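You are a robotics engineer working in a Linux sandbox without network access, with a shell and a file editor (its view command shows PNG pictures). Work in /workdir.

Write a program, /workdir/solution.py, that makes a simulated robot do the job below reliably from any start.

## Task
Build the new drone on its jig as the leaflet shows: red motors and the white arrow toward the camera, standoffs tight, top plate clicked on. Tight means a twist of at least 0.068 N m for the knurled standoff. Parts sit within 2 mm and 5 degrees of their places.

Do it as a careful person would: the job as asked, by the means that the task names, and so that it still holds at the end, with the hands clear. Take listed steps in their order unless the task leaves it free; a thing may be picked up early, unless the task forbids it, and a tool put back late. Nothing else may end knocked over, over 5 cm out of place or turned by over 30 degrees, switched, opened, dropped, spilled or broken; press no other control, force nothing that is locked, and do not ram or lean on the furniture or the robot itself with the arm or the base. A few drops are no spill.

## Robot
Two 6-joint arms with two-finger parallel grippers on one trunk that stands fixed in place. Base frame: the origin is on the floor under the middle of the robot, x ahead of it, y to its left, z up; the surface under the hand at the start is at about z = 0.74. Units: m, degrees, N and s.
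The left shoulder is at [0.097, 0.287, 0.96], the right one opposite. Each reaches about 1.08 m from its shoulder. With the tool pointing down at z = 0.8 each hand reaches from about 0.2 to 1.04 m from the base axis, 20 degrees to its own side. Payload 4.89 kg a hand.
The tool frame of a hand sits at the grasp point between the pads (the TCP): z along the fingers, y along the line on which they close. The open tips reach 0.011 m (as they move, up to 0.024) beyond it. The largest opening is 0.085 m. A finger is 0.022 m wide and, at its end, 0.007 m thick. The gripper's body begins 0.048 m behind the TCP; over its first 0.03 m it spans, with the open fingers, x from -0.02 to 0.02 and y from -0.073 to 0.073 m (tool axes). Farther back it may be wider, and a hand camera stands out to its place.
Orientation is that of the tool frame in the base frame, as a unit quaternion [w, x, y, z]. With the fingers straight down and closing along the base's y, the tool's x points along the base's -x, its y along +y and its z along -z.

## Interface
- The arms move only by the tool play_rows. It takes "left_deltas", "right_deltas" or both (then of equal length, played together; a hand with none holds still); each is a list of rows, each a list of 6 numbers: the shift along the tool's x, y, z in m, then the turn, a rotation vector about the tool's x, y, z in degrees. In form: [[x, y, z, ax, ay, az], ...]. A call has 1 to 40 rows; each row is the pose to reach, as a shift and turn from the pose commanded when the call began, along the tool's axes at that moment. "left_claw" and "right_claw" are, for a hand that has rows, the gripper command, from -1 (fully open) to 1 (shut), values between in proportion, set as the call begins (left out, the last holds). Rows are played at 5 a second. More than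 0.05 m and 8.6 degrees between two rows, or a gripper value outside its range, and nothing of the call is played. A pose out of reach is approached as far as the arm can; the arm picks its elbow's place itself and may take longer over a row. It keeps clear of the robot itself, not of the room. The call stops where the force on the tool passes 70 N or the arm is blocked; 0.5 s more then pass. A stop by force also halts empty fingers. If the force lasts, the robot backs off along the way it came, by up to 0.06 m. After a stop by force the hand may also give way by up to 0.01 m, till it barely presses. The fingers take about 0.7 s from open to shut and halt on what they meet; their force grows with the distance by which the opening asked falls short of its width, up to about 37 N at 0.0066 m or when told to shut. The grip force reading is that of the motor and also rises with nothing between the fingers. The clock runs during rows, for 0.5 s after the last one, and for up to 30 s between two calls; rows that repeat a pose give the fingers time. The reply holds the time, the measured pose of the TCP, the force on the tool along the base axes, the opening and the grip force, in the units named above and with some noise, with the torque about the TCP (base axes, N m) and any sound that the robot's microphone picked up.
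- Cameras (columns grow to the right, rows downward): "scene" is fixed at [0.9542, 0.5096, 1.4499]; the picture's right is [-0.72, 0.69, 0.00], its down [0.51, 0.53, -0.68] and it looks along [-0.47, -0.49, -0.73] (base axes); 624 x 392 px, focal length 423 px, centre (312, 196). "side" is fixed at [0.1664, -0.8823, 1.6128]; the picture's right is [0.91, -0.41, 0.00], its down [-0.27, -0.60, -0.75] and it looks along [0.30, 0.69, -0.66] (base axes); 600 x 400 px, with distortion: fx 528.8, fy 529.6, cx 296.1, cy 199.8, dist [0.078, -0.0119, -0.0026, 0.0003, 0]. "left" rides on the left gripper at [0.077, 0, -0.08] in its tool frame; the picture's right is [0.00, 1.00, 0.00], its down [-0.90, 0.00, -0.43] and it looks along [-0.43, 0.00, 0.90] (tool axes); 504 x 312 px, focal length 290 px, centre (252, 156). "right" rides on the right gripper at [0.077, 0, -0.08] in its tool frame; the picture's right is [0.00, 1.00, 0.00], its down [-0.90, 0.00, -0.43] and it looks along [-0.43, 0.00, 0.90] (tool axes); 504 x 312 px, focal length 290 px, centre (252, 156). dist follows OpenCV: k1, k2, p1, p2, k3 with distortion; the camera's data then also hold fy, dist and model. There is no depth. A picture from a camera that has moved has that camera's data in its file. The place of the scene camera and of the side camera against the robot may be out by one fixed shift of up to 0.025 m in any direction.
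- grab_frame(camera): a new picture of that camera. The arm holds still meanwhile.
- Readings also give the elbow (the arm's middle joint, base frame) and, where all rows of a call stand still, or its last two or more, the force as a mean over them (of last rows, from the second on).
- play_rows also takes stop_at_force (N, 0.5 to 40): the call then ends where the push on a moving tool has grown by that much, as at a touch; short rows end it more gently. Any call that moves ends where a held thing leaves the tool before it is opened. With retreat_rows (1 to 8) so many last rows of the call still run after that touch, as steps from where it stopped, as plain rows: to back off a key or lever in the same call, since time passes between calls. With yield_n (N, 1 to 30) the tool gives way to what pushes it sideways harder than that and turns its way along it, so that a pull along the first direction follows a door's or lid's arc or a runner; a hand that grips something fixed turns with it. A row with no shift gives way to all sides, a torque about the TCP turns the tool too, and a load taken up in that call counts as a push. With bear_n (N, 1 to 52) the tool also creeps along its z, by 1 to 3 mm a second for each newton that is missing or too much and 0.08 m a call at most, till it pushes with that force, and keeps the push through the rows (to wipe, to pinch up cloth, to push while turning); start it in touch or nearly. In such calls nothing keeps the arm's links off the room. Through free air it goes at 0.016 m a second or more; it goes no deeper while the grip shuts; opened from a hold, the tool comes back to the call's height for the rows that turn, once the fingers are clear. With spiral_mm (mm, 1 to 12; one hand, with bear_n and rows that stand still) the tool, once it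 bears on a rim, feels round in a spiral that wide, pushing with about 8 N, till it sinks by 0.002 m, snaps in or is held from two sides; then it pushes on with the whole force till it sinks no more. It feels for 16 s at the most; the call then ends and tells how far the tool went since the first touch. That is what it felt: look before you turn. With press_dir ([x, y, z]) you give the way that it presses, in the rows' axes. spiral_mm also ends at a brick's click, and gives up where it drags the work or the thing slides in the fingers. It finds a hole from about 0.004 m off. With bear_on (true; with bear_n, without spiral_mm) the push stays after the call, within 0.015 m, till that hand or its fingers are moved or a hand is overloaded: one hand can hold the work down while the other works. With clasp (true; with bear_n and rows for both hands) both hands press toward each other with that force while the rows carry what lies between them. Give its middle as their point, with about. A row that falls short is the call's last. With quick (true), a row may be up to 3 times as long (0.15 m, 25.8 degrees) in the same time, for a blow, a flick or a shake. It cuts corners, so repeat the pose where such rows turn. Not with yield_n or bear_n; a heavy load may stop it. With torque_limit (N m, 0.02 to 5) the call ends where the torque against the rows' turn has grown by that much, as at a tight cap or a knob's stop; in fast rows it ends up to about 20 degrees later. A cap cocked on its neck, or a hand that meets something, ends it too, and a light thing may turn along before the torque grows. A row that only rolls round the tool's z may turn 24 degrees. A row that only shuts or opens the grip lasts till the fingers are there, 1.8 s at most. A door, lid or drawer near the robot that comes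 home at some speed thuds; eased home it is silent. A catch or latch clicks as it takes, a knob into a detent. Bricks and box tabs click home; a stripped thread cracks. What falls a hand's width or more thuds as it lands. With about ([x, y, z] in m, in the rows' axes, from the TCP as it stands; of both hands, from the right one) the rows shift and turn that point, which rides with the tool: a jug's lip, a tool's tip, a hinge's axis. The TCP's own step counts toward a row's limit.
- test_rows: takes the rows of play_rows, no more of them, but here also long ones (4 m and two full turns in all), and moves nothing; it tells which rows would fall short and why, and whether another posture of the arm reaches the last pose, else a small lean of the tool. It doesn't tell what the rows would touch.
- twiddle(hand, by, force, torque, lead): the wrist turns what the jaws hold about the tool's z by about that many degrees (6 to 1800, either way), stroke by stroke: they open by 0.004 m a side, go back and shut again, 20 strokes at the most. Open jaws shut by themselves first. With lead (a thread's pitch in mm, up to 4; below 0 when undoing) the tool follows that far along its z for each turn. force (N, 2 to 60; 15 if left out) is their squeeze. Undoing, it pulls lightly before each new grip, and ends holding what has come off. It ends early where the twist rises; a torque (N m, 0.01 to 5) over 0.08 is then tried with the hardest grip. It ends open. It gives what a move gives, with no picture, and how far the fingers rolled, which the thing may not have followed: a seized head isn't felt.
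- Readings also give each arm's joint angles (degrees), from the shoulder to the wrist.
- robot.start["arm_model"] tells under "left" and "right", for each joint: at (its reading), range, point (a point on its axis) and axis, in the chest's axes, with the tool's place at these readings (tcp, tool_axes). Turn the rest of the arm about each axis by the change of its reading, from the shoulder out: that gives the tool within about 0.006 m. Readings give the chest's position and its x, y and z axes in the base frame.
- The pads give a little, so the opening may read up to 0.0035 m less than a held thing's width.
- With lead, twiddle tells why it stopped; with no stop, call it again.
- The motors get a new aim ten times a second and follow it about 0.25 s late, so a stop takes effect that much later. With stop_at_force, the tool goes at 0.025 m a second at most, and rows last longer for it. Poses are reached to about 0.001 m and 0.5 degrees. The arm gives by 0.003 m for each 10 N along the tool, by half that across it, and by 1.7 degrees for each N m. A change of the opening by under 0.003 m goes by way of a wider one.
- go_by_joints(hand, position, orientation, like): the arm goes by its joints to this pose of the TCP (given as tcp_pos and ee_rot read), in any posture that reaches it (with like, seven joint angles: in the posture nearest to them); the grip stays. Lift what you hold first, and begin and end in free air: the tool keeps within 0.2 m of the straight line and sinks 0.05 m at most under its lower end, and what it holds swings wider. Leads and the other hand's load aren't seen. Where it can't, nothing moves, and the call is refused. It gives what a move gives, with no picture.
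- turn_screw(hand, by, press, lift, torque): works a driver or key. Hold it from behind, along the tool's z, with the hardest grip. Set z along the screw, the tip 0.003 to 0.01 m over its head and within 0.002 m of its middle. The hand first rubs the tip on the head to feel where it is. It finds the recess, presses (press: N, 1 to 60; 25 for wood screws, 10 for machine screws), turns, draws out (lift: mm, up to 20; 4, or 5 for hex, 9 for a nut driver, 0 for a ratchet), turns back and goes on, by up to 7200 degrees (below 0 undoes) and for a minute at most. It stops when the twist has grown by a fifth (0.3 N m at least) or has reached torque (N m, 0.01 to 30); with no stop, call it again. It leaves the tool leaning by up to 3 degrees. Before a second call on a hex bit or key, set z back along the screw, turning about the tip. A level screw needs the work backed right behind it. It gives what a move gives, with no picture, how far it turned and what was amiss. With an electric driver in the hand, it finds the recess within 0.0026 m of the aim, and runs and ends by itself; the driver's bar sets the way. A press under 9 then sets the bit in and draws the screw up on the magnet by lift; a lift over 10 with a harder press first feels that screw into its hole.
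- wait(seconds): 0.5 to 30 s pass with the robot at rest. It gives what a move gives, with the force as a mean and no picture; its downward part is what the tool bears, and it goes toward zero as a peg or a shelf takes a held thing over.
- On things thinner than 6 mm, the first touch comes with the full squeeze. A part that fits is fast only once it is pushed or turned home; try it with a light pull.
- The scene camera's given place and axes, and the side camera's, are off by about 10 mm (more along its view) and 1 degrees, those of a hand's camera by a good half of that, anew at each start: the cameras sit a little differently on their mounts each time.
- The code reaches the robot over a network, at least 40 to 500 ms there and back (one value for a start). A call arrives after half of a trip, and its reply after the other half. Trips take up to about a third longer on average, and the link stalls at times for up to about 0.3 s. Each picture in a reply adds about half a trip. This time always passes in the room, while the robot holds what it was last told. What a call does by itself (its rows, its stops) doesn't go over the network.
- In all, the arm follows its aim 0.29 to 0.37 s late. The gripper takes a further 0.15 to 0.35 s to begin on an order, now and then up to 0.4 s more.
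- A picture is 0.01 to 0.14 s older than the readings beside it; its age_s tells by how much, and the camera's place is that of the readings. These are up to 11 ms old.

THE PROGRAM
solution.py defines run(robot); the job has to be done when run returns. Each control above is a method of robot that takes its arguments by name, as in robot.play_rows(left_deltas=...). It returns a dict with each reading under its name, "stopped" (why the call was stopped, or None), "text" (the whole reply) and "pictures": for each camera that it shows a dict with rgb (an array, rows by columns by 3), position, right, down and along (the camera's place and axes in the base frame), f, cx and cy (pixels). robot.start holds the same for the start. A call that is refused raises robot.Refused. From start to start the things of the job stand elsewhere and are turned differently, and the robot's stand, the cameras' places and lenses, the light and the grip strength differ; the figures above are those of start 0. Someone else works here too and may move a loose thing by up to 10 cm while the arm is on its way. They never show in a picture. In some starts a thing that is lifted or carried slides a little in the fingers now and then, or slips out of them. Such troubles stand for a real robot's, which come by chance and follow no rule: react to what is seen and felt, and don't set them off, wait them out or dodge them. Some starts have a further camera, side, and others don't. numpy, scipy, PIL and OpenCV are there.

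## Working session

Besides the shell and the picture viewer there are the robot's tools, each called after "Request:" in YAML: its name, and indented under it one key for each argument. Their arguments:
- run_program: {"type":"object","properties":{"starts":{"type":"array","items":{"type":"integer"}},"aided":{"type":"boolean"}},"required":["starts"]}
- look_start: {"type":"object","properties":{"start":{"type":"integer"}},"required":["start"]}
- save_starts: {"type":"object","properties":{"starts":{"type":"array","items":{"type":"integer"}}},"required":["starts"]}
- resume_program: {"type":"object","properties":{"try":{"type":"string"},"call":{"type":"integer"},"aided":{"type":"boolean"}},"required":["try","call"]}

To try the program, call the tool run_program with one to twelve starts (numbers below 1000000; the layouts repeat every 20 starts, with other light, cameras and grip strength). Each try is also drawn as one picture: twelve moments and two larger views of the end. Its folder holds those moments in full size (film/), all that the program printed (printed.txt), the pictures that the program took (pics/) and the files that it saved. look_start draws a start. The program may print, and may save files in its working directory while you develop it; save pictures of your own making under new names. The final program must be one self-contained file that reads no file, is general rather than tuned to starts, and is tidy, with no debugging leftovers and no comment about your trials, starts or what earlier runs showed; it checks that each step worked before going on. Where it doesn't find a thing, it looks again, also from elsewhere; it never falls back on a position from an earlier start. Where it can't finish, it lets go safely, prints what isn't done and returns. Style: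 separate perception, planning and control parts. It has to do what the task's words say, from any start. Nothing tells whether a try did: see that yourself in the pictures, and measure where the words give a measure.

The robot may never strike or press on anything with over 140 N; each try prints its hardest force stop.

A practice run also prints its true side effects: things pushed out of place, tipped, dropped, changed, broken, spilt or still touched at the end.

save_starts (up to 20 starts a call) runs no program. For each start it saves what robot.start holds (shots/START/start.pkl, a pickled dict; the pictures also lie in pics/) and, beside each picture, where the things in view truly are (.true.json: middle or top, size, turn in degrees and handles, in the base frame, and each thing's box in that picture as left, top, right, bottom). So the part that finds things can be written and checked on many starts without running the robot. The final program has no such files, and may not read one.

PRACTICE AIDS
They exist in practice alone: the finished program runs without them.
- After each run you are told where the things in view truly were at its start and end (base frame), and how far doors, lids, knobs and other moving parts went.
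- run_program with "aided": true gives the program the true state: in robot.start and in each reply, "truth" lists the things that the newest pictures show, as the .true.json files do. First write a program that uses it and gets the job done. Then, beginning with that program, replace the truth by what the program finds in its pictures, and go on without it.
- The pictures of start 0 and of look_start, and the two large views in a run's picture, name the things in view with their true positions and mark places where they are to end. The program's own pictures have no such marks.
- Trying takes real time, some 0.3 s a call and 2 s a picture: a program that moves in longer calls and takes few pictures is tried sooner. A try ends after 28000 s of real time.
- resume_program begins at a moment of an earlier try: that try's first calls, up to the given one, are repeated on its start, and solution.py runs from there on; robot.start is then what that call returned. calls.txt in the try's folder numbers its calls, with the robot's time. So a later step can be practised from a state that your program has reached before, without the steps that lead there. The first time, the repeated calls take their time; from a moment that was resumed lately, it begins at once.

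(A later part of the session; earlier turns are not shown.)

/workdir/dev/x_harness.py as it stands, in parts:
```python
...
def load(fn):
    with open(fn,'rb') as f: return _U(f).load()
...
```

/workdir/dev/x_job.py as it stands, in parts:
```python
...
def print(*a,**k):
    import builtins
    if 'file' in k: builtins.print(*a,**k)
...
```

Request:
run_program:
  starts: [104,105,106,107,108,109,110,111]

```text
start 104: the program ran to its end; ended at 179 s after 84 calls; force stops 0; side effects: drone clamp is still touched; picture: runs/025_start104/film.png
truly, at the start (base frame, m): bottom plate middle [0.441, 0.22, 0.763], turned -180.0 degrees; red motor arm middle [0.701, -0.186, 0.76], turned -79.0 degrees; red motor arm middle [0.644, 0.351, 0.76], turned 143.0 degrees; blue motor arm middle [0.543, 0.152, 0.76], turned -159.0 degrees; blue motor arm middle [0.722, -0.03, 0.76], turned -85.0 degrees; clamp plate middle [0.38, -0.055, 0.747], turned -123.0 degrees; flight controller middle [0.436, -0.184, 0.745], turned -154.0 degrees; knurled standoff middle [0.738, 0.058, 0.752], turned 93.0 degrees; knurled standoff middle [0.574, 0.277, 0.752], turned -24.0 degrees; knurled standoff middle [0.637, -0.268, 0.752], turned 103.0 degrees; top plate middle [0.538, -0.193, 0.751], turned -82.0 degrees; camera box middle [0.506, 0.375, 0.75], turned -85.0 degrees; brown flat box right back ear middle [0.65, 0.493, 0.741], turned to 0.0 degrees (shut 90.0, open 0.0); brown flat box right side middle [0.555, 0.493, 0.741], turned to -0.0 degrees (shut 90.0, open 0.0); drone leaflet middle [0.88, 0.03, 0.873], turned -84.0 degrees; brown flat box right lid wing middle [0.746, 0.503, 0.741], turned to 0.0 degrees (shut 90.0, open 0.0)
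truly, at the end (base frame, m): bottom plate middle [0.441, 0.22, 0.763], turned -180.0 degrees; red motor arm middle [0.701, -0.186, 0.76], turned -79.0 degrees; red motor arm middle [0.644, 0.351, 0.76], turned 143.0 degrees; blue motor arm middle [0.543, 0.152, 0.76], turned -159.0 degrees; blue motor arm middle [0.722, -0.03, 0.76], turned -85.0 degrees; clamp plate middle [0.669, 0.182, 0.896], turned 136.0 degrees; flight controller middle [0.436, -0.184, 0.745], turned -154.0 degrees; knurled standoff middle [0.446, -0.111, 0.752], turned -109.0 degrees; knurled standoff middle [0.738, 0.058, 0.752], turned 93.0 degrees; knurled standoff middle [0.574, 0.277, 0.752], turned -24.0 degrees; knurled standoff middle [0.637, -0.268, 0.752], turned 103.0 degrees; top plate middle [0.538, -0.193, 0.751], turned -82.0 degrees; drone leaflet middle [0.88, 0.03, 0.873], turned -84.0 degrees; camera box middle [0.506, 0.375, 0.75], turned -85.0 degrees; brown flat box right front ear middle [0.458, 0.493, 0.741], turned to -0.0 degrees (shut 90.0, open 0.0); brown flat box inner wall middle [0.403, 0.6, 0.741], turned to -0.0 degrees (shut 90.0, open 0.0)
truly, parts that move: brown flat box right back ear turns from 90 (shut) to 0 (open) degrees: 0 at the start, 0 to 0 on the way, 0 at the end; brown flat box right side turns from 90 (shut) to 0 (open) degrees: -0 at the start, -0 to -0 on the way, -0 at the end; brown flat box right lid wing turns from 90 (shut) to 0 (open) degrees: 0 at the start, 0 to 0 on the way, 0 at the end; brown flat box right front ear turns from 90 (shut) to 0 (open) degrees: -0 at the start, -0 to -0 on the way, -0 at the end; brown flat box inner wall turns from 90 (shut) to 0 (open) degrees: -0 at the start, -0 to -0 on the way, -0 at the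 end; brown flat box wall top turns from 90 (shut) to 0 (open) degrees: -0 at the start, -0 to -0 on the way, -0 at the end; brown flat box front wall turns from 90 (shut) to 0 (open) degrees: -0 at the start, -0 to -0 on the way, -0 at the end
Trouble: there is no free way for the hand.
Trouble: there is no free way for the hand.
Trouble: there is no free way for the hand.
Trouble: there is no free way for the hand.
Trouble: there is no free way for the hand.
Trouble: there is no free way for the hand.
Trouble: there is no free way for the hand.
Trouble: there is no free way for the hand.
Trouble: there is no free way for the hand.
Trouble: there is no free way for the hand.
Trouble: there is no free way for the hand.
Trouble: there is no free way for the hand.

start 105: the program ran to its end; ended at 148 s after 67 calls; force stops 0; side effects: none; picture: runs/025_start105/film.png
truly, at the start (base frame, m): bottom plate middle [0.553, 0.112, 0.762], turned 104.0 degrees; red motor arm middle [0.828, -0.321, 0.76], turned -98.0 degrees; red motor arm middle [0.774, 0.213, 0.76], turned 77.0 degrees; blue motor arm middle [0.745, 0.089, 0.76], turned -168.0 degrees; blue motor arm middle [0.527, -0.331, 0.76], turned -172.0 degrees; clamp plate middle [0.69, -0.212, 0.755], turned -61.0 degrees; flight controller middle [0.469, -0.436, 0.745], turned 43.0 degrees; knurled standoff middle [0.725, -0.279, 0.752], turned 74.0 degrees; knurled standoff middle [0.633, -0.308, 0.752], turned 51.0 degrees; knurled standoff middle [0.822, 0.006, 0.752], turned -164.0 degrees; knurled standoff middle [0.784, -0.099, 0.76], turned -118.0 degrees; top plate middle [0.644, -0.407, 0.751], turned -174.0 degrees; camera box middle [0.606, 0.225, 0.75], turned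 -85.0 degrees; brown flat box right front ear middle [0.558, 0.343, 0.741], turned to -0.0 degrees (shut 90.0, open 0.0); brown flat box right side middle [0.655, 0.343, 0.741], turned to -0.0 degrees (shut 90.0, open 0.0); brown flat box right back ear middle [0.75, 0.344, 0.741], turned to 0.0 degrees (shut 90.0, open 0.0)
truly, at the end (base frame, m): bottom plate middle [0.553, 0.112, 0.762], turned 104.0 degrees; red motor arm middle [0.828, -0.321, 0.76], turned -98.0 degrees; red motor arm middle [0.774, 0.213, 0.76], turned 77.0 degrees; blue motor arm middle [0.745, 0.089, 0.76], turned -168.0 degrees; blue motor arm middle [0.527, -0.331, 0.76], turned -172.0 degrees; clamp plate middle [0.662, -0.215, 0.765], turned -126.0 degrees; flight controller middle [0.469, -0.436, 0.745], turned 43.0 degrees; knurled standoff middle [0.725, -0.279, 0.752], turned 74.0 degrees; knurled standoff middle [0.633, -0.308, 0.752], turned 51.0 degrees; knurled standoff middle [0.822, 0.006, 0.752], turned -164.0 degrees; knurled standoff middle [0.784, -0.099, 0.76], turned -118.0 degrees; top plate middle [0.644, -0.407, 0.751], turned -174.0 degrees; brown flat box inner wall middle [0.503, 0.45, 0.741], turned to -0.0 degrees (shut 90.0, open 0.0); brown flat box wall top middle [0.531, 0.45, 0.741], turned to -0.0 degrees (shut 90.0, open 0.0); drone leaflet middle [1.003, -0.165, 0.873], turned -83.0 degrees; brown flat box left front ear middle [0.558, 0.557, 0.741], turned to -0.0 degrees (shut 90.0, open 0.0)
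truly, parts that move: brown flat box right front ear turns from 90 (shut) to 0 (open) degrees: -0 at the start, -0 to -0 on the way, -0 at the end; brown flat box right side turns from 90 (shut) to 0 (open) degrees: -0 at the start, -0 to -0 on the way, -0 at the end; brown flat box right back ear turns from 90 (shut) to 0 (open) degrees: 0 at the start, 0 to 0 on the way, 0 at the end; brown flat box inner wall turns from 90 (shut) to 0 (open) degrees: -0 at the start, -0 to -0 on the way, -0 at the end; brown flat box wall top turns from 90 (shut) to 0 (open) degrees: -0 at the start, -0 to -0 on the way, -0 at the end; brown flat box front wall turns from 90 (shut) to 0 (open) degrees: -0 at the start, -0 to -0 on the way, -0 at the end; brown flat box right lid wing turns from 90 (shut) to 0 (open) degrees: 0 at the start, 0 to 0 on the way, 0 at the end; brown flat box left front ear turns from 90 (shut) to 0 (open) degrees: -0 at the start, -0 to -0 on the way, -0 at the end

start 106: the program ran to its end; ended at 206 s after 107 calls; force stops 0; side effects: drone top is still touched; picture: runs/025_start106/film.png
truly, at the start (base frame, m): bottom plate middle [0.692, 0.046, 0.757], turned -176.0 degrees; red motor arm middle [0.706, -0.421, 0.76], turned 58.0 degrees; red motor arm middle [0.84, -0.079, 0.76], turned 57.0 degrees; blue motor arm middle [0.806, 0.198, 0.76], turned -84.0 degrees; blue motor arm middle [0.833, -0.323, 0.76], turned -94.0 degrees; clamp plate middle [0.73, -0.152, 0.755], turned 144.0 degrees; flight controller middle [0.712, -0.23, 0.745], turned 111.0 degrees; knurled standoff middle [0.535, -0.197, 0.752], turned -106.0 degrees; knurled standoff middle [0.562, -0.166, 0.752], turned 16.0 degrees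; knurled standoff middle [0.583, -0.371, 0.752], turned -144.0 degrees; knurled standoff middle [0.563, -0.125, 0.752], turned -81.0 degrees; top plate middle [0.604, -0.283, 0.751], turned -167.0 degrees; camera box middle [0.606, 0.275, 0.75], turned -85.0 degrees; brown flat box right side middle [0.655, 0.393, 0.741], turned to -0.0 degrees (shut 90.0, open 0.0); brown flat box right back ear middle [0.75, 0.394, 0.741], turned to 0.0 degrees (shut 90.0, open 0.0); brown flat box right front ear middle [0.558, 0.393, 0.741], turned to -0.0 degrees (shut 90.0, open 0.0)
truly, at the end (base frame, m): bottom plate middle [0.692, 0.046, 0.757], turned -176.0 degrees; red motor arm middle [0.706, -0.421, 0.76], turned 58.0 degrees; red motor arm middle [0.84, -0.079, 0.76], turned 57.0 degrees; blue motor arm middle [0.806, 0.198, 0.76], turned -84.0 degrees; blue motor arm middle [0.833, -0.323, 0.76], turned -94.0 degrees; clamp plate middle [0.696, -0.175, 0.755], turned 112.0 degrees; flight controller middle [0.712, -0.23, 0.745], turned 111.0 degrees; knurled standoff middle [0.535, -0.197, 0.752], turned -106.0 degrees; knurled standoff middle [0.562, -0.166, 0.752], turned 16.0 degrees; knurled standoff middle [0.583, -0.371, 0.752], turned -144.0 degrees; knurled standoff middle [0.563, -0.125, 0.752], turned -81.0 degrees; top plate middle [0.563, -0.266, 0.928], turned -150.0 degrees; brown flat box inner wall middle [0.503, 0.5, 0.741], turned to -0.0 degrees (shut 90.0, open 0.0); brown flat box wall top middle [0.531, 0.5, 0.741], turned to -0.0 degrees (shut 90.0, open 0.0); brown flat box front wall middle [0.559, 0.5, 0.741], turned to -0.0 degrees (shut 90.0, open 0.0); brown flat box left front ear middle [0.558, 0.607, 0.741], turned to -0.0 degrees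 (shut 90.0, open 0.0)
truly, parts that move: brown flat box right side turns from 90 (shut) to 0 (open) degrees: -0 at the start, -0 to -0 on the way, -0 at the end; brown flat box right back ear turns from 90 (shut) to 0 (open) degrees: 0 at the start, 0 to 0 on the way, 0 at the end; brown flat box right front ear turns from 90 (shut) to 0 (open) degrees: -0 at the start, -0 to -0 on the way, -0 at the end; brown flat box inner wall turns from 90 (shut) to 0 (open) degrees: -0 at the start, -0 to -0 on the way, -0 at the end; brown flat box wall top turns from 90 (shut) to 0 (open) degrees: -0 at the start, -0 to -0 on the way, -0 at the end; brown flat box front wall turns from 90 (shut) to 0 (open) degrees: -0 at the start, -0 to -0 on the way, -0 at the end; brown flat box left front ear turns from 90 (shut) to 0 (open) degrees: -0 at the start, -0 to -0 on the way, -0 at the end; brown flat box right lid wing turns from 90 (shut) to 0 (open) degrees: 0 at the start, 0 to 0 on the way, 0 at the end
Trouble: the right hand stopped on its way: out of reach.
Trouble: the right hand stopped on its way: out of reach.
Trouble: the right hand stopped on its way: out of reach.
Trouble: the right hand stopped on its way: out of reach.
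Trouble: the right hand stopped on its way: out of reach.
Trouble: the right hand stopped on its way: out of reach.
Trouble: the right hand stopped on its way: out of reach.
Trouble: the right hand stopped on its way: out of reach.
Trouble: the right hand stopped on its way: out of reach.
Trouble: the right hand stopped on its way: out of reach.
Trouble: the right hand stopped on its way: out of reach.
Trouble: the right hand stopped on its way: out of reach.

start 107: the program ran to its end; ended at 195 s after 97 calls; force stops 0; side effects: drone clamp is still touched; picture: runs/025_start107/film.png
truly, at the start (base frame, m): bottom plate middle [0.425, 0.289, 0.752], turned 13.0 degrees; red motor arm middle [0.645, -0.233, 0.76], turned -102.0 degrees; red motor arm middle [0.854, 0.267, 0.76], turned 137.0 degrees; blue motor arm middle [0.778, -0.039, 0.76], turned -74.0 degrees; blue motor arm middle [0.752, -0.221, 0.76], turned 88.0 degrees; clamp plate middle [0.623, -0.119, 0.753], turned 147.0 degrees; flight controller middle [0.579, -0.261, 0.745], turned 54.0 degrees; knurled standoff middle [0.694, 0.069, 0.76], turned -71.0 degrees; knurled standoff middle [0.539, 0.149, 0.752], turned 57.0 degrees; knurled standoff middle [0.687, 0.031, 0.76], turned -57.0 degrees; knurled standoff middle [0.632, 0.215, 0.752], turned -150.0 degrees; top plate middle [0.441, -0.196, 0.751], turned 108.0 degrees; camera box middle [0.556, 0.375, 0.75], turned -85.0 degrees; brown flat box right side middle [0.605, 0.493, 0.741], turned to -0.0 degrees (shut 90.0, open 0.0); brown flat box right back ear middle [0.7, 0.493, 0.741], turned to 0.0 degrees (shut 90.0, open 0.0); brown flat box right front ear middle [0.508, 0.493, 0.741], turned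 to -0.0 degrees (shut 90.0, open 0.0)
truly, at the end (base frame, m): bottom plate middle [0.425, 0.289, 0.752], turned 13.0 degrees; red motor arm middle [0.645, -0.233, 0.76], turned -102.0 degrees; red motor arm middle [0.854, 0.267, 0.76], turned 137.0 degrees; blue motor arm middle [0.778, -0.039, 0.76], turned -74.0 degrees; blue motor arm middle [0.752, -0.221, 0.76], turned 88.0 degrees; clamp plate middle [0.589, -0.146, 0.925], turned -31.0 degrees; flight controller middle [0.579, -0.261, 0.745], turned 54.0 degrees; knurled standoff middle [0.694, 0.069, 0.76], turned -71.0 degrees; knurled standoff middle [0.539, 0.149, 0.752], turned 57.0 degrees; knurled standoff middle [0.687, 0.031, 0.76], turned -57.0 degrees; knurled standoff middle [0.632, 0.215, 0.752], turned -150.0 degrees; top plate middle [0.441, -0.196, 0.751], turned 108.0 degrees; brown flat box inner wall middle [0.453, 0.6, 0.741], turned to -0.0 degrees (shut 90.0, open 0.0); brown flat box right front ear middle [0.508, 0.493, 0.741], turned to -0.0 degrees (shut 90.0, open 0.0); brown flat box wall top middle [0.481, 0.6, 0.741], turned to -0.0 degrees (shut 90.0, open 0.0); brown flat box front wall middle [0.509, 0.6, 0.741], turned to -0.0 degrees (shut 90.0, open 0.0)
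truly, parts that move: brown flat box right side turns from 90 (shut) to 0 (open) degrees: -0 at the start, -0 to -0 on the way, -0 at the end; brown flat box right back ear turns from 90 (shut) to 0 (open) degrees: 0 at the start, 0 to 0 on the way, 0 at the end; brown flat box right front ear turns from 90 (shut) to 0 (open) degrees: -0 at the start, -0 to -0 on the way, -0 at the end; brown flat box inner wall turns from 90 (shut) to 0 (open) degrees: -0 at the start, -0 to -0 on the way, -0 at the end; brown flat box wall top turns from 90 (shut) to 0 (open) degrees: -0 at the start, -0 to -0 on the way, -0 at the end; brown flat box front wall turns from 90 (shut) to 0 (open) degrees: -0 at the start, -0 to -0 on the way, -0 at the end; brown flat box right lid wing turns from 90 (shut) to 0 (open) degrees: 0 at the start, 0 to 0 on the way, 0 at the end
Trouble: there is no free way for the hand.
Trouble: there is no free way for the hand.
Trouble: there is no free way for the hand.
Trouble: there is no free way for the hand.
Trouble: there is no free way for the hand.
Trouble: there is no free way for the hand.
Trouble: there is no free way for the hand.
Trouble: there is no free way for the hand.
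Trouble: there is no free way for the hand.
Trouble: there is no free way for the hand.
Trouble: there is no free way for the hand.
Trouble: there is no free way for the hand.

start 108: the program ran to its end; ended at 144 s after 73 calls; force stops 0; side effects: none; picture: runs/025_start108/film.png
truly, at the start (base frame, m): bottom plate middle [0.459, 0.319, 0.762], turned 89.0 degrees; red motor arm middle [0.687, -0.091, 0.76], turned -126.0 degrees; red motor arm middle [0.734, 0.175, 0.76], turned 88.0 degrees; blue motor arm middle [0.57, 0.177, 0.76], turned 1.0 degrees; blue motor arm middle [0.769, -0.184, 0.76], turned -2.0 degrees; clamp plate middle [0.395, -0.07, 0.747], turned -93.0 degrees; flight controller middle [0.46, 0.136, 0.745], turned -156.0 degrees; knurled standoff middle [0.548, 0.053, 0.76], turned 38.0 degrees; knurled standoff middle [0.533, 0.016, 0.76], turned 176.0 degrees; knurled standoff middle [0.67, 0.27, 0.752], turned 63.0 degrees; knurled standoff middle [0.377, 0.07, 0.752], turned 13.0 degrees; top plate middle [0.533, -0.198, 0.751], turned 27.0 degrees; brown flat box right front ear middle [0.458, 0.543, 0.741], turned to -0.0 degrees (shut 90.0, open 0.0); camera box middle [0.506, 0.425, 0.75], turned -85.0 degrees; brown flat box right side middle [0.555, 0.543, 0.741], turned to -0.0 degrees (shut 90.0, open 0.0); brown flat box front wall middle [0.459, 0.65, 0.741], turned to -0.0 degrees (shut 90.0, open 0.0)
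truly, at the end (base frame, m): bottom plate middle [0.459, 0.319, 0.762], turned 89.0 degrees; red motor arm middle [0.687, -0.091, 0.76], turned -126.0 degrees; red motor arm middle [0.734, 0.175, 0.76], turned 88.0 degrees; blue motor arm middle [0.57, 0.177, 0.76], turned 1.0 degrees; blue motor arm middle [0.769, -0.184, 0.76], turned -2.0 degrees; clamp plate middle [0.394, -0.082, 0.747], turned 180.0 degrees; flight controller middle [0.46, 0.136, 0.745], turned -156.0 degrees; knurled standoff middle [0.548, 0.053, 0.76], turned 38.0 degrees; knurled standoff middle [0.533, 0.016, 0.76], turned 176.0 degrees; knurled standoff middle [0.67, 0.27, 0.752], turned 63.0 degrees; knurled standoff middle [0.377, 0.07, 0.752], turned 13.0 degrees; top plate middle [0.533, -0.198, 0.751], turned 27.0 degrees; brown flat box right front ear middle [0.458, 0.543, 0.741], turned to -0.0 degrees (shut 90.0, open 0.0); camera box middle [0.506, 0.425, 0.75], turned -85.0 degrees; brown flat box inner wall middle [0.403, 0.65, 0.741], turned to -0.0 degrees (shut 90.0, open 0.0); brown flat box wall top middle [0.431, 0.65, 0.741], turned to -0.0 degrees (shut 90.0, open 0.0)
truly, parts that move: brown flat box right front ear turns from 90 (shut) to 0 (open) degrees: -0 at the start, -0 to -0 on the way, -0 at the end; brown flat box right side turns from 90 (shut) to 0 (open) degrees: -0 at the start, -0 to -0 on the way, -0 at the end; brown flat box front wall turns from 90 (shut) to 0 (open) degrees: -0 at the start, -0 to -0 on the way, -0 at the end; brown flat box inner wall turns from 90 (shut) to 0 (open) degrees: -0 at the start, -0 to -0 on the way, -0 at the end; brown flat box wall top turns from 90 (shut) to 0 (open) degrees: -0 at the start, -0 to -0 on the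 way, -0 at the end; brown flat box right back ear turns from 90 (shut) to 0 (open) degrees: 0 at the start, 0 to 0 on the way, 0 at the end; brown flat box right lid wing turns from 90 (shut) to 0 (open) degrees: 0 at the start, 0 to 0 on the way, 0 at the end

start 109: the program ran to its end; ended at 144 s after 74 calls; force stops 0; side effects: none; picture: runs/025_start109/film.png
truly, at the start (base frame, m): bottom plate middle [0.497, 0.155, 0.763], turned 58.0 degrees; red motor arm middle [0.535, -0.401, 0.76], turned 111.0 degrees; red motor arm middle [0.757, 0.191, 0.76], turned -97.0 degrees; blue motor arm middle [0.787, 0.053, 0.76], turned 88.0 degrees; blue motor arm middle [0.698, -0.265, 0.76], turned 8.0 degrees; clamp plate middle [0.783, -0.392, 0.747], turned -143.0 degrees; flight controller middle [0.507, 0.052, 0.745], turned 5.0 degrees; knurled standoff middle [0.701, 0.146, 0.752], turned -160.0 degrees; knurled standoff middle [0.701, 0.105, 0.752], turned -45.0 degrees; knurled standoff middle [0.529, -0.131, 0.745], turned -95.0 degrees; knurled standoff middle [0.796, -0.064, 0.752], turned -136.0 degrees; top plate middle [0.498, -0.204, 0.751], turned 132.0 degrees; camera box middle [0.556, 0.275, 0.75], turned -85.0 degrees; drone leaflet middle [0.945, -0.112, 0.873], turned -89.0 degrees; brown flat box right front ear middle [0.508, 0.393, 0.741], turned to -0.0 degrees (shut 90.0, open 0.0); brown flat box right side middle [0.605, 0.393, 0.741], turned to -0.0 degrees (shut 90.0, open 0.0)
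truly, at the end (base frame, m): bottom plate middle [0.497, 0.155, 0.763], turned 58.0 degrees; red motor arm middle [0.535, -0.401, 0.76], turned 111.0 degrees; red motor arm middle [0.757, 0.191, 0.76], turned -97.0 degrees; blue motor arm middle [0.787, 0.053, 0.76], turned 88.0 degrees; blue motor arm middle [0.698, -0.265, 0.76], turned 8.0 degrees; clamp plate middle [0.532, -0.186, 0.768], turned 128.0 degrees; flight controller middle [0.507, 0.052, 0.745], turned 5.0 degrees; knurled standoff middle [0.701, 0.146, 0.752], turned -160.0 degrees; knurled standoff middle [0.701, 0.105, 0.752], turned -45.0 degrees; knurled standoff middle [0.529, -0.131, 0.745], turned -95.0 degrees; knurled standoff middle [0.796, -0.064, 0.752], turned -136.0 degrees; top plate middle [0.497, -0.205, 0.751], turned 132.0 degrees; brown flat box inner wall middle [0.453, 0.5, 0.741], turned to -0.0 degrees (shut 90.0, open 0.0); brown flat box wall top middle [0.481, 0.5, 0.741], turned to -0.0 degrees (shut 90.0, open 0.0); brown flat box front wall middle [0.509, 0.5, 0.741], turned to -0.0 degrees (shut 90.0, open 0.0); brown flat box left front ear middle [0.508, 0.607, 0.741], turned to -0.0 degrees (shut 90.0, open 0.0)
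truly, parts that move: brown flat box right front ear turns from 90 (shut) to 0 (open) degrees: -0 at the start, -0 to -0 on the way, -0 at the end; brown flat box right side turns from 90 (shut) to 0 (open) degrees: -0 at the start, -0 to -0 on the way, -0 at the end; brown flat box inner wall turns from 90 (shut) to 0 (open) degrees: -0 at the start, -0 to -0 on the way, -0 at the end; brown flat box wall top turns from 90 (shut) to 0 (open) degrees: -0 at the start, -0 to -0 on the way, -0 at the end; brown flat box front wall turns from 90 (shut) to 0 (open) degrees: -0 at the start, -0 to -0 on the way, -0 at the end; brown flat box left front ear turns from 90 (shut) to 0 (open) degrees: -0 at the start, -0 to -0 on the way, -0 at the end; brown flat box right back ear turns from 90 (shut) to 0 (open) degrees: 0 at the start, 0 to 0 on the way, 0 at the end; brown flat box right lid wing turns from 90 (shut) to 0 (open) degrees: 0 at the start, 0 to 0 on the way, 0 at the end

start 110: the program ran to its end; ended at 159 s after 76 calls; force stops 0; side effects: none; picture: runs/025_start110/film.png
truly, at the start (base frame, m): bottom plate middle [0.585, 0.267, 0.764], turned 33.0 degrees; red motor arm middle [0.673, -0.144, 0.76], turned -85.0 degrees; red motor arm middle [0.777, 0.031, 0.76], turned 106.0 degrees; blue motor arm middle [0.424, 0.187, 0.76], turned 86.0 degrees; blue motor arm middle [0.766, -0.163, 0.76], turned -105.0 degrees; clamp plate middle [0.486, -0.195, 0.759], turned -90.0 degrees; flight controller middle [0.447, -0.223, 0.745], turned -170.0 degrees; knurled standoff middle [0.501, 0.231, 0.752], turned -99.0 degrees; knurled standoff middle [0.432, 0.007, 0.752], turned -44.0 degrees; knurled standoff middle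 [0.56, -0.24, 0.752], turned -37.0 degrees; knurled standoff middle [0.769, 0.174, 0.752], turned -36.0 degrees; top plate middle [0.492, -0.079, 0.751], turned -13.0 degrees; camera box middle [0.556, 0.425, 0.75], turned -85.0 degrees; brown flat box right side middle [0.605, 0.543, 0.741], turned to -0.0 degrees (shut 90.0, open 0.0); brown flat box right front ear middle [0.508, 0.543, 0.741], turned to -0.0 degrees (shut 90.0, open 0.0); brown flat box right back ear middle [0.7, 0.543, 0.741], turned to 0.0 degrees (shut 90.0, open 0.0)
truly, at the end (base frame, m): bottom plate middle [0.585, 0.267, 0.764], turned 33.0 degrees; red motor arm middle [0.673, -0.144, 0.76], turned -85.0 degrees; red motor arm middle [0.777, 0.031, 0.76], turned 106.0 degrees; blue motor arm middle [0.424, 0.187, 0.76], turned 86.0 degrees; blue motor arm middle [0.766, -0.163, 0.76], turned -105.0 degrees; clamp plate middle [0.469, -0.045, 0.752], turned -86.0 degrees; flight controller middle [0.447, -0.223, 0.745], turned -170.0 degrees; knurled standoff middle [0.501, 0.231, 0.752], turned -99.0 degrees; knurled standoff middle [0.432, 0.007, 0.752], turned -44.0 degrees; knurled standoff middle [0.56, -0.24, 0.752], turned -37.0 degrees; knurled standoff middle [0.769, 0.174, 0.752], turned -36.0 degrees; top plate middle [0.492, -0.079, 0.751], turned -13.0 degrees; brown flat box right front ear middle [0.508, 0.543, 0.741], turned to -0.0 degrees (shut 90.0, open 0.0); brown flat box inner wall middle [0.453, 0.65, 0.741], turned to -0.0 degrees (shut 90.0, open 0.0); brown flat box wall top middle [0.481, 0.65, 0.741], turned to -0.0 degrees (shut 90.0, open 0.0); camera box middle [0.556, 0.425, 0.75], turned -85.0 degrees
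truly, parts that move: brown flat box right side turns from 90 (shut) to 0 (open) degrees: -0 at the start, -0 to -0 on the way, -0 at the end; brown flat box right front ear turns from 90 (shut) to 0 (open) degrees: -0 at the start, -0 to -0 on the way, -0 at the end; brown flat box right back ear turns from 90 (shut) to 0 (open) degrees: 0 at the start, 0 to 0 on the way, 0 at the end; brown flat box inner wall turns from 90 (shut) to 0 (open) degrees: -0 at the start, -0 to -0 on the way, -0 at the end; brown flat box wall top turns from 90 (shut) to 0 (open) degrees: -0 at the start, -0 to -0 on the way, -0 at the end; brown flat box right lid wing turns from 90 (shut) to 0 (open) degrees: 0 at the start, 0 to 0 on the way, 0 at the end

start 111: the program ran to its end; ended at 176 s after 91 calls; force stops 0; side effects: none; picture: runs/025_start111/film.png
truly, at the start (base frame, m): bottom plate middle [0.54, -0.036, 0.758], turned -86.0 degrees; red motor arm middle [0.715, -0.178, 0.76], turned 83.0 degrees; red motor arm middle [0.804, 0.293, 0.76], turned -126.0 degrees; blue motor arm middle [0.78, 0.173, 0.76], turned 29.0 degrees; blue motor arm middle [0.835, -0.171, 0.76], turned 79.0 degrees; clamp plate middle [0.525, -0.152, 0.747], turned -165.0 degrees; flight controller middle [0.609, -0.273, 0.745], turned 25.0 degrees; knurled standoff middle [0.695, 0.024, 0.76], turned 41.0 degrees; knurled standoff middle [0.534, -0.209, 0.752], turned 31.0 degrees; knurled standoff middle [0.546, 0.299, 0.752], turned -180.0 degrees; knurled standoff middle [0.834, 0.03, 0.752], turned 136.0 degrees; top plate middle [0.632, -0.15, 0.751], turned 178.0 degrees; camera box middle [0.606, 0.375, 0.75], turned -85.0 degrees; brown flat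 box right front ear middle [0.558, 0.493, 0.741], turned to -0.0 degrees (shut 90.0, open 0.0); brown flat box right side middle [0.655, 0.493, 0.741], turned to -0.0 degrees (shut 90.0, open 0.0); brown flat box right back ear middle [0.75, 0.493, 0.741], turned to 0.0 degrees (shut 90.0, open 0.0)
truly, at the end (base frame, m): bottom plate middle [0.54, -0.036, 0.758], turned -86.0 degrees; red motor arm middle [0.715, -0.178, 0.76], turned 83.0 degrees; red motor arm middle [0.804, 0.293, 0.76], turned -126.0 degrees; blue motor arm middle [0.78, 0.173, 0.76], turned 29.0 degrees; blue motor arm middle [0.835, -0.171, 0.76], turned 79.0 degrees; clamp plate middle [0.527, -0.149, 0.747], turned -164.0 degrees; flight controller middle [0.513, -0.386, 0.754], turned -72.0 degrees; knurled standoff middle [0.695, 0.024, 0.76], turned 41.0 degrees; knurled standoff middle [0.534, -0.209, 0.752], turned 31.0 degrees; knurled standoff middle [0.546, 0.299, 0.752], turned -180.0 degrees; knurled standoff middle [0.834, 0.03, 0.752], turned 136.0 degrees; top plate middle [0.632, -0.15, 0.751], turned 178.0 degrees; brown flat box inner wall middle [0.503, 0.6, 0.741], turned to -0.0 degrees (shut 90.0, open 0.0); brown flat box wall top middle [0.531, 0.6, 0.741], turned to -0.0 degrees (shut 90.0, open 0.0); brown flat box right front ear middle [0.558, 0.493, 0.741], turned to -0.0 degrees (shut 90.0, open 0.0); brown flat box front wall middle [0.559, 0.6, 0.741], turned to -0.0 degrees (shut 90.0, open 0.0)
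truly, parts that move: brown flat box right front ear turns from 90 (shut) to 0 (open) degrees: -0 at the start, -0 to -0 on the way, -0 at the end; brown flat box right side turns from 90 (shut) to 0 (open) degrees: -0 at the start, -0 to -0 on the way, -0 at the end; brown flat box right back ear turns from 90 (shut) to 0 (open) degrees: 0 at the start, 0 to 0 on the way, 0 at the end; brown flat box inner wall turns from 90 (shut) to 0 (open) degrees: -0 at the start, -0 to -0 on the way, -0 at the end; brown flat box wall top turns from 90 (shut) to 0 (open) degrees: -0 at the start, -0 to -0 on the way, -0 at the end; brown flat box front wall turns from 90 (shut) to 0 (open) degrees: -0 at the start, -0 to -0 on the way, -0 at the end; brown flat box right lid wing turns from 90 (shut) to 0 (open) degrees: 0 at the start, 0 to 0 on the way, 0 at the end
```

```bash
cd /workdir; for s in 104 105 106 108 111; do echo "== $s"; awk '/CHECKPOINT/{f=1} f' runs/025_start$s/log.txt | grep -v grab_frame | cut -c1-210 | head -42 | tail -26; done
```

```text
== 104
  #74 143s r rows1  [679.2 177.6 920.7] F [0.7, -0.8, 0.1] w31.4 g41   
OUTCOME flight controller trouble in the drop
  #75 154s r rows1  [679.2 177.6 920.7] F [0.1, -0.5, -1.5] w31.4 g41   
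  #76 156s r rows1  [679.2 177.6 920.7] F [0.0, -0.3, -0.7] w31.4 g41   
  #77 158s r rows1  [679.2 177.6 920.7] F [0.6, -0.9, 0.0] w31.4 g41   
OUTCOME top plate trouble in the drop
  #78 169s r rows1  [679.2 177.6 920.7] F [-0.6, -0.1, -0.2] w31.4 g41   
  #79 170s r rows1  [679.2 177.7 920.7] F [0.2, 0.2, -0.4] w31.4 g41   
  #80 172s r rows1  [679.2 177.6 920.7] F [-0.5, 0.8, 0.0] w31.4 g41   
OUTCOME bottom plate trouble in the drop
  #81 174s r rows1  [679.2 177.7 920.7] F [-0.2, 0.2, -0.5] w31.4 g41   
  #82 176s r rows1  [679.2 177.6 920.7] F [0.1, 0.5, 0.5] w31.4 g41   
  #83 178s r rows1  [679.2 177.7 920.7] F [-0.9, 0.1, -0.9] w31.4 g41   
  #84 180s r rows1  [679.2 177.6 920.7] F [0.2, 0.4, -0.6] w31.4 g41   
Traceback (most recent call last):
  File "solution.py", line 1995, in run
    JOB=job=Job(ROBOT); job.survey(); job.link.call('wait',seconds=0.5); checkpoint(job,'survey'); extra(job); job.finish(); log('END')
                                                                                                               ~~~~~~~~~~^^
  File "solution.py", line 1869, in finish
    self.recover()
    ~~~~~~~~~~~~^^
  File "solution.py", line 1820, in recover
    self.put_down(hand, place)
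    ~~~~~~~~~~~~~^^^^^^^^^^^^^
  File "solution.py", line 1717, in put_down
    self.carry(hand, place)
== 105
CHECKPOINT 51 survey
  #52 115s l rows23  [ 402.3  519.2 1053.8] F [0.1, 0.7, 0.3] w85.1 g0   
  #53 119s r rows11 {'claw': -1.0} [ 691.4 -263.6  829.4] F [-0.1, -0.3, -0.5] w85.2 g0   
  #55 121s r rows4 {'claw': -1.0} [ 718.1 -170.   829. ] F [0.4, -0.1, -0.6] w85.2 g0   
  #57 123s r rows3 {'claw': -1.0} [ 690.6 -212.2  826.7] F [1.3, 0.2, 0.5] w85.2 g0   
  #59 128s r rows2 {'claw': 0.06} [ 689.1 -212.4  828.8] F [-0.3, 0.0, 0.7] w39.9 g0   
  #60 130s r rows3  [ 690.  -212.9  799.6] F [0.4, -0.9, -0.1] w39.9 g0   
  #61 132s r rows7 {'stop_at_force': 4} [ 690.1 -212.5  778.4] F [0.0, 0.0, -0.6] w39.9 g0   
  #62 134s r rows2 {'claw': 1.0} [ 690.2 -212.4  778.5] F [0.1, 0.6, 0.7] w31.2 g30   
  #64 136s r rows4  [ 690.6 -212.4  813.3] F [-0.5, 0.3, -0.8] w31.2 g30   
  #65 139s r rows11  [ 690.6 -331.   814.8] F [-0.7, -0.1, 0.0] w31.2 g30   
  #66 145s r rows23  [ 691.8 -329.1  856.1] F [-0.9, 0.5, -0.1] w31.2 g30   
  #67 148s r rows6 {'claw': -0.44} [ 691.8 -329.2  856.1] F [0.1, -0.2, -1.0] w61.5 g0   heard: thud 
Traceback (most recent call last):
  File "solution.py", line 1995, in run
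    JOB=job=Job(ROBOT); job.survey(); job.link.call('wait',seconds=0.5); checkpoint(job,'survey'); extra(job); job.finish(); log('END')
                                                                                                   ~~~~~^^^^^
  File "solution.py", line 2000, in extra
    if _drop(job,shape): job.link.call('wait',seconds=0.5); checkpoint(job,'drop'); _stand(job,shape)
       ~~~~~^^^^^^^^^^^
  File "solution.py", line 1987, in _drop
    h.hold(h.width+30,rows=6); log('FORCED DROP',shape.name,_rel(h.pose@h.load.pose))
                                                            ^^^^
NameError: name '_rel' is not defined

END crash
== 106
  #72 155s r rows28  [ 699.9 -165.5  839.2] F [0.1, -1.3, -1.2] w31.3 g26   
  #73 156s r rows3  [ 699.9 -165.8  845.6] F [-0.9, 0.1, -0.3] w31.3 g26   
  #74 157s r rows2  [ 698.9 -165.7  855.3] F [-0.8, 0.6, -0.3] w31.3 g26   
  #75 158s r rows4  [ 697.6 -166.2  862.6] F [-1.2, 0.6, 0.0] w31.3 g26   
  #76 161s r rows8 {'claw': -1.0} [ 678.2 -226.5  833.6] F [-0.2, -0.5, -0.1] w85.3 g0   
OUTCOME flight controller trouble in the drop
  #77 162s r rows2  [ 677.6 -227.8  841.2] F [1.1, 0.5, 0.0] w85.3 g0   
  #78 163s r rows4  [ 676.1 -228.3  849.5] F [0.1, -0.1, -0.2] w85.3 g0   
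  #79 164s r rows1  [ 675.2 -228.1  852.7] F [-0.1, 0.2, -0.1] w85.3 g0   
  #80 166s r rows4  [ 674.4 -229.   860.8] F [-0.1, 0.7, 1.2] w85.3 g0   
  #81 167s r rows4  [ 673.3 -228.8  868.2] F [0.0, 0.1, 0.7] w85.3 g0   
  #82 169s r rows5 {'claw': -1.0} [ 558.7 -310.   825.2] F [0.1, -0.3, -0.1] w85.3 g0   
  #84 171s r rows4 {'claw': -1.0} [ 655.7 -285.4  823.5] F [0.5, -0.6, 0.1] w85.3 g0   
  #86 173s r rows3 {'claw': -1.0} [ 606.  -280.7  826.9] F [-0.4, -0.2, 0.6] w85.3 g0   
  #88 178s r rows2 {'claw': 0.22} [ 603.8 -283.1  825.2] F [-0.4, -0.2, 0.0] w33.4 g0   
  #89 179s r rows3  [ 605.3 -282.5  795.5] F [0.4, -0.6, -0.5] w33.4 g0   
  #90 180s r rows1  [ 605.4 -282.5  795.6] F [0.6, -0.4, 0.5] w33.4 g0   
  #91 181s r rows1  [ 604.4 -282.4  796.8] F [-0.7, 1.3, -0.3] w33.4 g0   
  #92 183s r rows8 {'stop_at_force': 4} [ 604.9 -283.4  775. ] F [0.0, 0.7, -0.1] w33.4 g0   
  #93 184s r rows1  [ 604.8 -283.4  775.1] F [0.8, -0.5, 0.0] w33.4 g0   
  #94 185s r rows1  [ 604.2 -282.3  775.3] F [0.5, 0.5, 0.2] w33.4 g0   
  #95 187s r rows2 {'claw': 1.0} [ 604.1 -282.2  775.3] F [-1.0, -0.1, -0.2] w24.2 g25   
  #97 189s r rows4  [ 604.8 -281.8  811.6] F [-0.1, -0.9, 0.3] w24.2 g26   
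  #98 191s r rows6  [ 571.1 -265.2  819.5] F [-0.7, 0.1, -0.4] w24.2 g25   
  #99 193s r rows22  [ 569.9 -262.9  899.5] F [0.3, -0.5, 0.2] w24.2 g26   
OUTCOME top plate trouble in the drop
== 108
  #57 114s r rows12 {'claw': -1.0} [ 439.  -101.3  818.6] F [0.2, -0.6, -0.4] w85.0 g0   
  #59 116s r rows4 {'claw': -1.0} [375.7 -21.7 821.8] F [0.5, -0.1, 0.5] w85.0 g0   
  #61 118s r rows3 {'claw': -1.0} [397.3 -70.3 821.8] F [0.1, 2.1, -0.1] w85.0 g0   
  #63 123s r rows2 {'claw': 0.06} [395.5 -69.8 820.6] F [0.4, 0.1, 0.4] w40.2 g0   
  #64 125s r rows3  [393.5 -68.5 792.6] F [-0.5, 0.1, -0.2] w39.7 g0   
  #65 126s r rows1  [394.6 -70.5 791.7] F [0.2, 0.1, 0.2] w39.8 g0   
  #66 128s r rows7 {'stop_at_force': 4} [395.4 -69.6 769.7] F [0.6, 0.0, 0.9] w39.7 g0   
  #67 129s r rows1  [395.3 -69.6 771. ] F [0.2, -0.1, -0.5] w40.0 g0   
  #68 130s r rows2 {'claw': 1.0} [395.3 -69.6 771. ] F [0.0, -0.2, -0.2] w31.3 g30   
  #70 132s r rows4  [394.8 -70.1 805.2] F [-0.6, 0.6, 1.4] w31.3 g30   
  #71 136s r rows14  [ 426.4 -114.8  817. ] F [1.3, 1.0, 0.0] w31.3 g30   
  #72 141s r rows24  [ 427.3 -115.7  880.2] F [0.0, -0.6, 0.1] w31.3 g30   
  #73 144s r rows6 {'claw': -0.44} [ 427.3 -115.7  880.3] F [-0.3, 0.8, -0.4] w61.1 g0   heard: thud 
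Traceback (most recent call last):
  File "solution.py", line 1995, in run
    JOB=job=Job(ROBOT); job.survey(); job.link.call('wait',seconds=0.5); checkpoint(job,'survey'); extra(job); job.finish(); log('END')
                                                                                                   ~~~~~^^^^^
  File "solution.py", line 2000, in extra
    if _drop(job,shape): job.link.call('wait',seconds=0.5); checkpoint(job,'drop'); _stand(job,shape)
       ~~~~~^^^^^^^^^^^
  File "solution.py", line 1987, in _drop
    h.hold(h.width+30,rows=6); log('FORCED DROP',shape.name,_rel(h.pose@h.load.pose))
                                                            ^^^^
NameError: name '_rel' is not defined

END crash
== 111
  #74 146s r rows8 {'claw': -1.0} [ 646.8 -311.4  815.3] F [0.3, -0.1, -0.4] w84.7 g0   
  #76 148s r rows4 {'claw': -1.0} [ 603.  -219.2  814.1] F [-1.3, -0.8, 0.1] w84.7 g0   
  #78 150s r rows3 {'claw': -1.0} [ 611.9 -268.6  817.1] F [0.1, 0.0, 0.3] w84.7 g0   
  #80 155s r rows2 {'claw': 0.13} [ 609.6 -273.1  815.9] F [0.1, 0.5, 1.0] w37.6 g0   
  #81 157s r rows3  [ 609.7 -271.5  788.1] F [1.3, -0.6, 0.0] w37.6 g0   
  #82 158s r rows1  [ 609.7 -273.1  787. ] F [0.4, 1.1, -0.2] w37.6 g0   
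  #83 160s r rows7 {'stop_at_force': 4} [ 609.4 -273.4  765.7] F [0.4, 0.1, -0.4] w37.6 g0   
  #84 161s r rows1  [ 609.5 -273.4  765.7] F [0.2, 0.3, 0.2] w37.6 g0   
  #85 162s r rows1  [ 608.9 -272.4  765.7] F [0.3, -0.6, -0.3] w37.6 g0   
  #86 164s r rows2 {'claw': 1.0} [ 609.  -272.5  765.8] F [0.1, -0.1, -0.6] w28.1 g40   
  #88 166s r rows4  [ 608.9 -272.4  800.4] F [0.6, -0.9, -0.5] w28.1 g40   
  #89 168s r rows7  [ 617.2 -269.7  811.7] F [-0.5, -0.4, 0.6] w28.1 g39   
  #90 173s r rows20  [ 614.6 -270.   875.6] F [-0.2, -0.6, -0.7] w28.1 g40   
  #91 176s r rows6 {'claw': -0.37} [ 614.7 -270.   875.6] F [-0.8, 0.6, 0.3] w58.3 g0   heard: thud 
Traceback (most recent call last):
  File "solution.py", line 1995, in run
    JOB=job=Job(ROBOT); job.survey(); job.link.call('wait',seconds=0.5); checkpoint(job,'survey'); extra(job); job.finish(); log('END')
                                                                                                   ~~~~~^^^^^
  File "solution.py", line 2000, in extra
    if _drop(job,shape): job.link.call('wait',seconds=0.5); checkpoint(job,'drop'); _stand(job,shape)
       ~~~~~^^^^^^^^^^^
  File "solution.py", line 1987, in _drop
    h.hold(h.width+30,rows=6); log('FORCED DROP',shape.name,_rel(h.pose@h.load.pose))
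                                                            ^^^^
NameError: name '_rel' is not defined
```

```bash
cd /workdir; for s in 104 107; do echo "== $s"; awk '/CHECKPOINT/{f=1} f' runs/025_start$s/log.txt | grep -v grab_frame | cut -c1-250 | grep -B6 -m1 "trouble in"; done; grep -B8 -m1 "OUTCOME flight" runs/025_start106/log.txt | cut -c1-200; grep -A8  "OUTCOME top" runs/025_start106/log.txt | cut -c1-200; ls runs/025_start104 runs/025_start104/film; tail -5 runs/025_start104/calls.txt | cut -c1-300; python3 -c "
import pickle,numpy as np
s=pickle.load(open('/workdir/shots/0/start.pkl','rb')); print(s['arm_model']['right']['range'], s['arm_model']['right']['at'])"
```

```text
== 104
  #65 125s r rows8 {'stop_at_force': 4} [380.7 -55.  771. ] F [-0.5, 0.9, 0.3] w40.3 g0   
  #66 126s r rows1  [380.1 -54.3 771.2] F [0.3, -0.1, 0.1] w40.3 g0   
  #67 128s r rows2 {'claw': 1.0} [379.3 -54.6 771.3] F [-0.3, -0.7, 1.0] w31.4 g40   
  #69 130s r rows4  [380.1 -54.3 806.1] F [-0.2, 0.1, 0.6] w31.4 g41   
  #70 135s r rows19  [681.  180.3 815.4] F [-0.8, 0.9, 0.0] w31.4 g40   
  #71 138s r rows31  [679.6 177.6 921.6] F [-0.1, -0.2, 0.6] w31.4 g41   
OUTCOME clamp plate trouble in the drop
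== 107
  #65 128s r rows7 {'stop_at_force': 4} [ 623.  -122.8  774.8] F [-0.1, 0.3, -0.8] w39.4 g0   
  #66 129s r rows1  [ 622.  -122.2  775.7] F [0.6, 0.6, 0.2] w39.4 g0   
  #67 130s r rows2 {'claw': 1.0} [ 622.1 -122.2  775.8] F [0.2, 0.4, 0.9] w31.5 g24   
  #69 132s r rows4  [ 621.7 -122.4  810.8] F [0.1, 0.7, 0.0] w31.5 g25   
  #70 138s r rows21  [ 582. -165.  816.] F [0.9, -0.2, 0.6] w31.5 g25   
  #71 144s r rows31  [ 580.1 -166.7  922.1] F [0.0, -0.2, 0.5] w31.5 g24   
OUTCOME clamp plate trouble in the drop
  #70 146s r rows26  [ 495.9 -265.9  920.8] F [0.3, 0.0, 0.1] w31.3 g26   
OUTCOME clamp plate trouble in the drop
  #71 149s r rows4  [ 495.1 -266.6  956.7] F [-0.2, -0.2, -0.2] w31.3 g26   
  #72 155s r rows28  [ 699.9 -165.5  839.2] F [0.1, -1.3, -1.2] w31.3 g26   
  #73 156s r rows3  [ 699.9 -165.8  845.6] F [-0.9, 0.1, -0.3] w31.3 g26   
  #74 157s r rows2  [ 698.9 -165.7  855.3] F [-0.8, 0.6, -0.3] w31.3 g26   
  #75 158s r rows4  [ 697.6 -166.2  862.6] F [-1.2, 0.6, 0.0] w31.3 g26   
  #76 161s r rows8 {'claw': -1.0} [ 678.2 -226.5  833.6] F [-0.2, -0.5, -0.1] w85.3 g0   
OUTCOME flight controller trouble in the drop
OUTCOME top plate trouble in the drop
  #100 194s r rows4  [ 568.8 -263.7  906.4] F [-0.5, -0.7, -0.4] w24.2 g26   
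  #101 196s r rows4  [ 568.4 -265.1  913.3] F [0.3, -0.2, -0.7] w24.2 g26   
  #102 198s r rows4  [ 566.5 -265.5  920.4] F [0.2, -0.6, -0.4] w24.2 g26   
  #103 199s r rows10  [ 565.8 -265.5  924.3] F [-0.3, -0.4, 0.1] w24.2 g26   
OUTCOME bottom plate trouble in the drop
  #104 200s r rows4  [ 565.2 -265.   931.6] F [0.4, 0.3, -0.6] w24.2 g25   
  #105 202s r rows4  [ 563.5 -266.7  938.5] F [-0.1, -0.2, -0.4] w24.2 g26   
  #106 204s r rows4  [ 562.5 -266.3  944.6] F [-0.1, -0.2, 0.1] w24.2 g26   
runs/025_start104:
calls.txt
ck_55_105.0.pkl
film
film.png
log.txt
pics
printed.txt
solution.py
v

runs/025_start104/film:
00_0s.png
01_13s.png
02_26s.png
03_33s.png
04_45s.png
05_57s.png
06_71s.png
07_114s.png
08_130s.png
09_138s.png
10_169s.png
11_179s.png
80 172.2 s play_rows
81 174.1 s play_rows
82 175.8 s play_rows
83 177.6 s play_rows
84 179.5 s play_rows
[[-170.0, 170.0], [-95.0, 112.0], [0.0, 0.0], [2.0, 164.0], [-66.0, 273.0], [-170.0, 170.0], [-175.0, 175.0]] [23.37, 23.16, 0.0, 84.41, 107.57, 90.0, 23.37]
```

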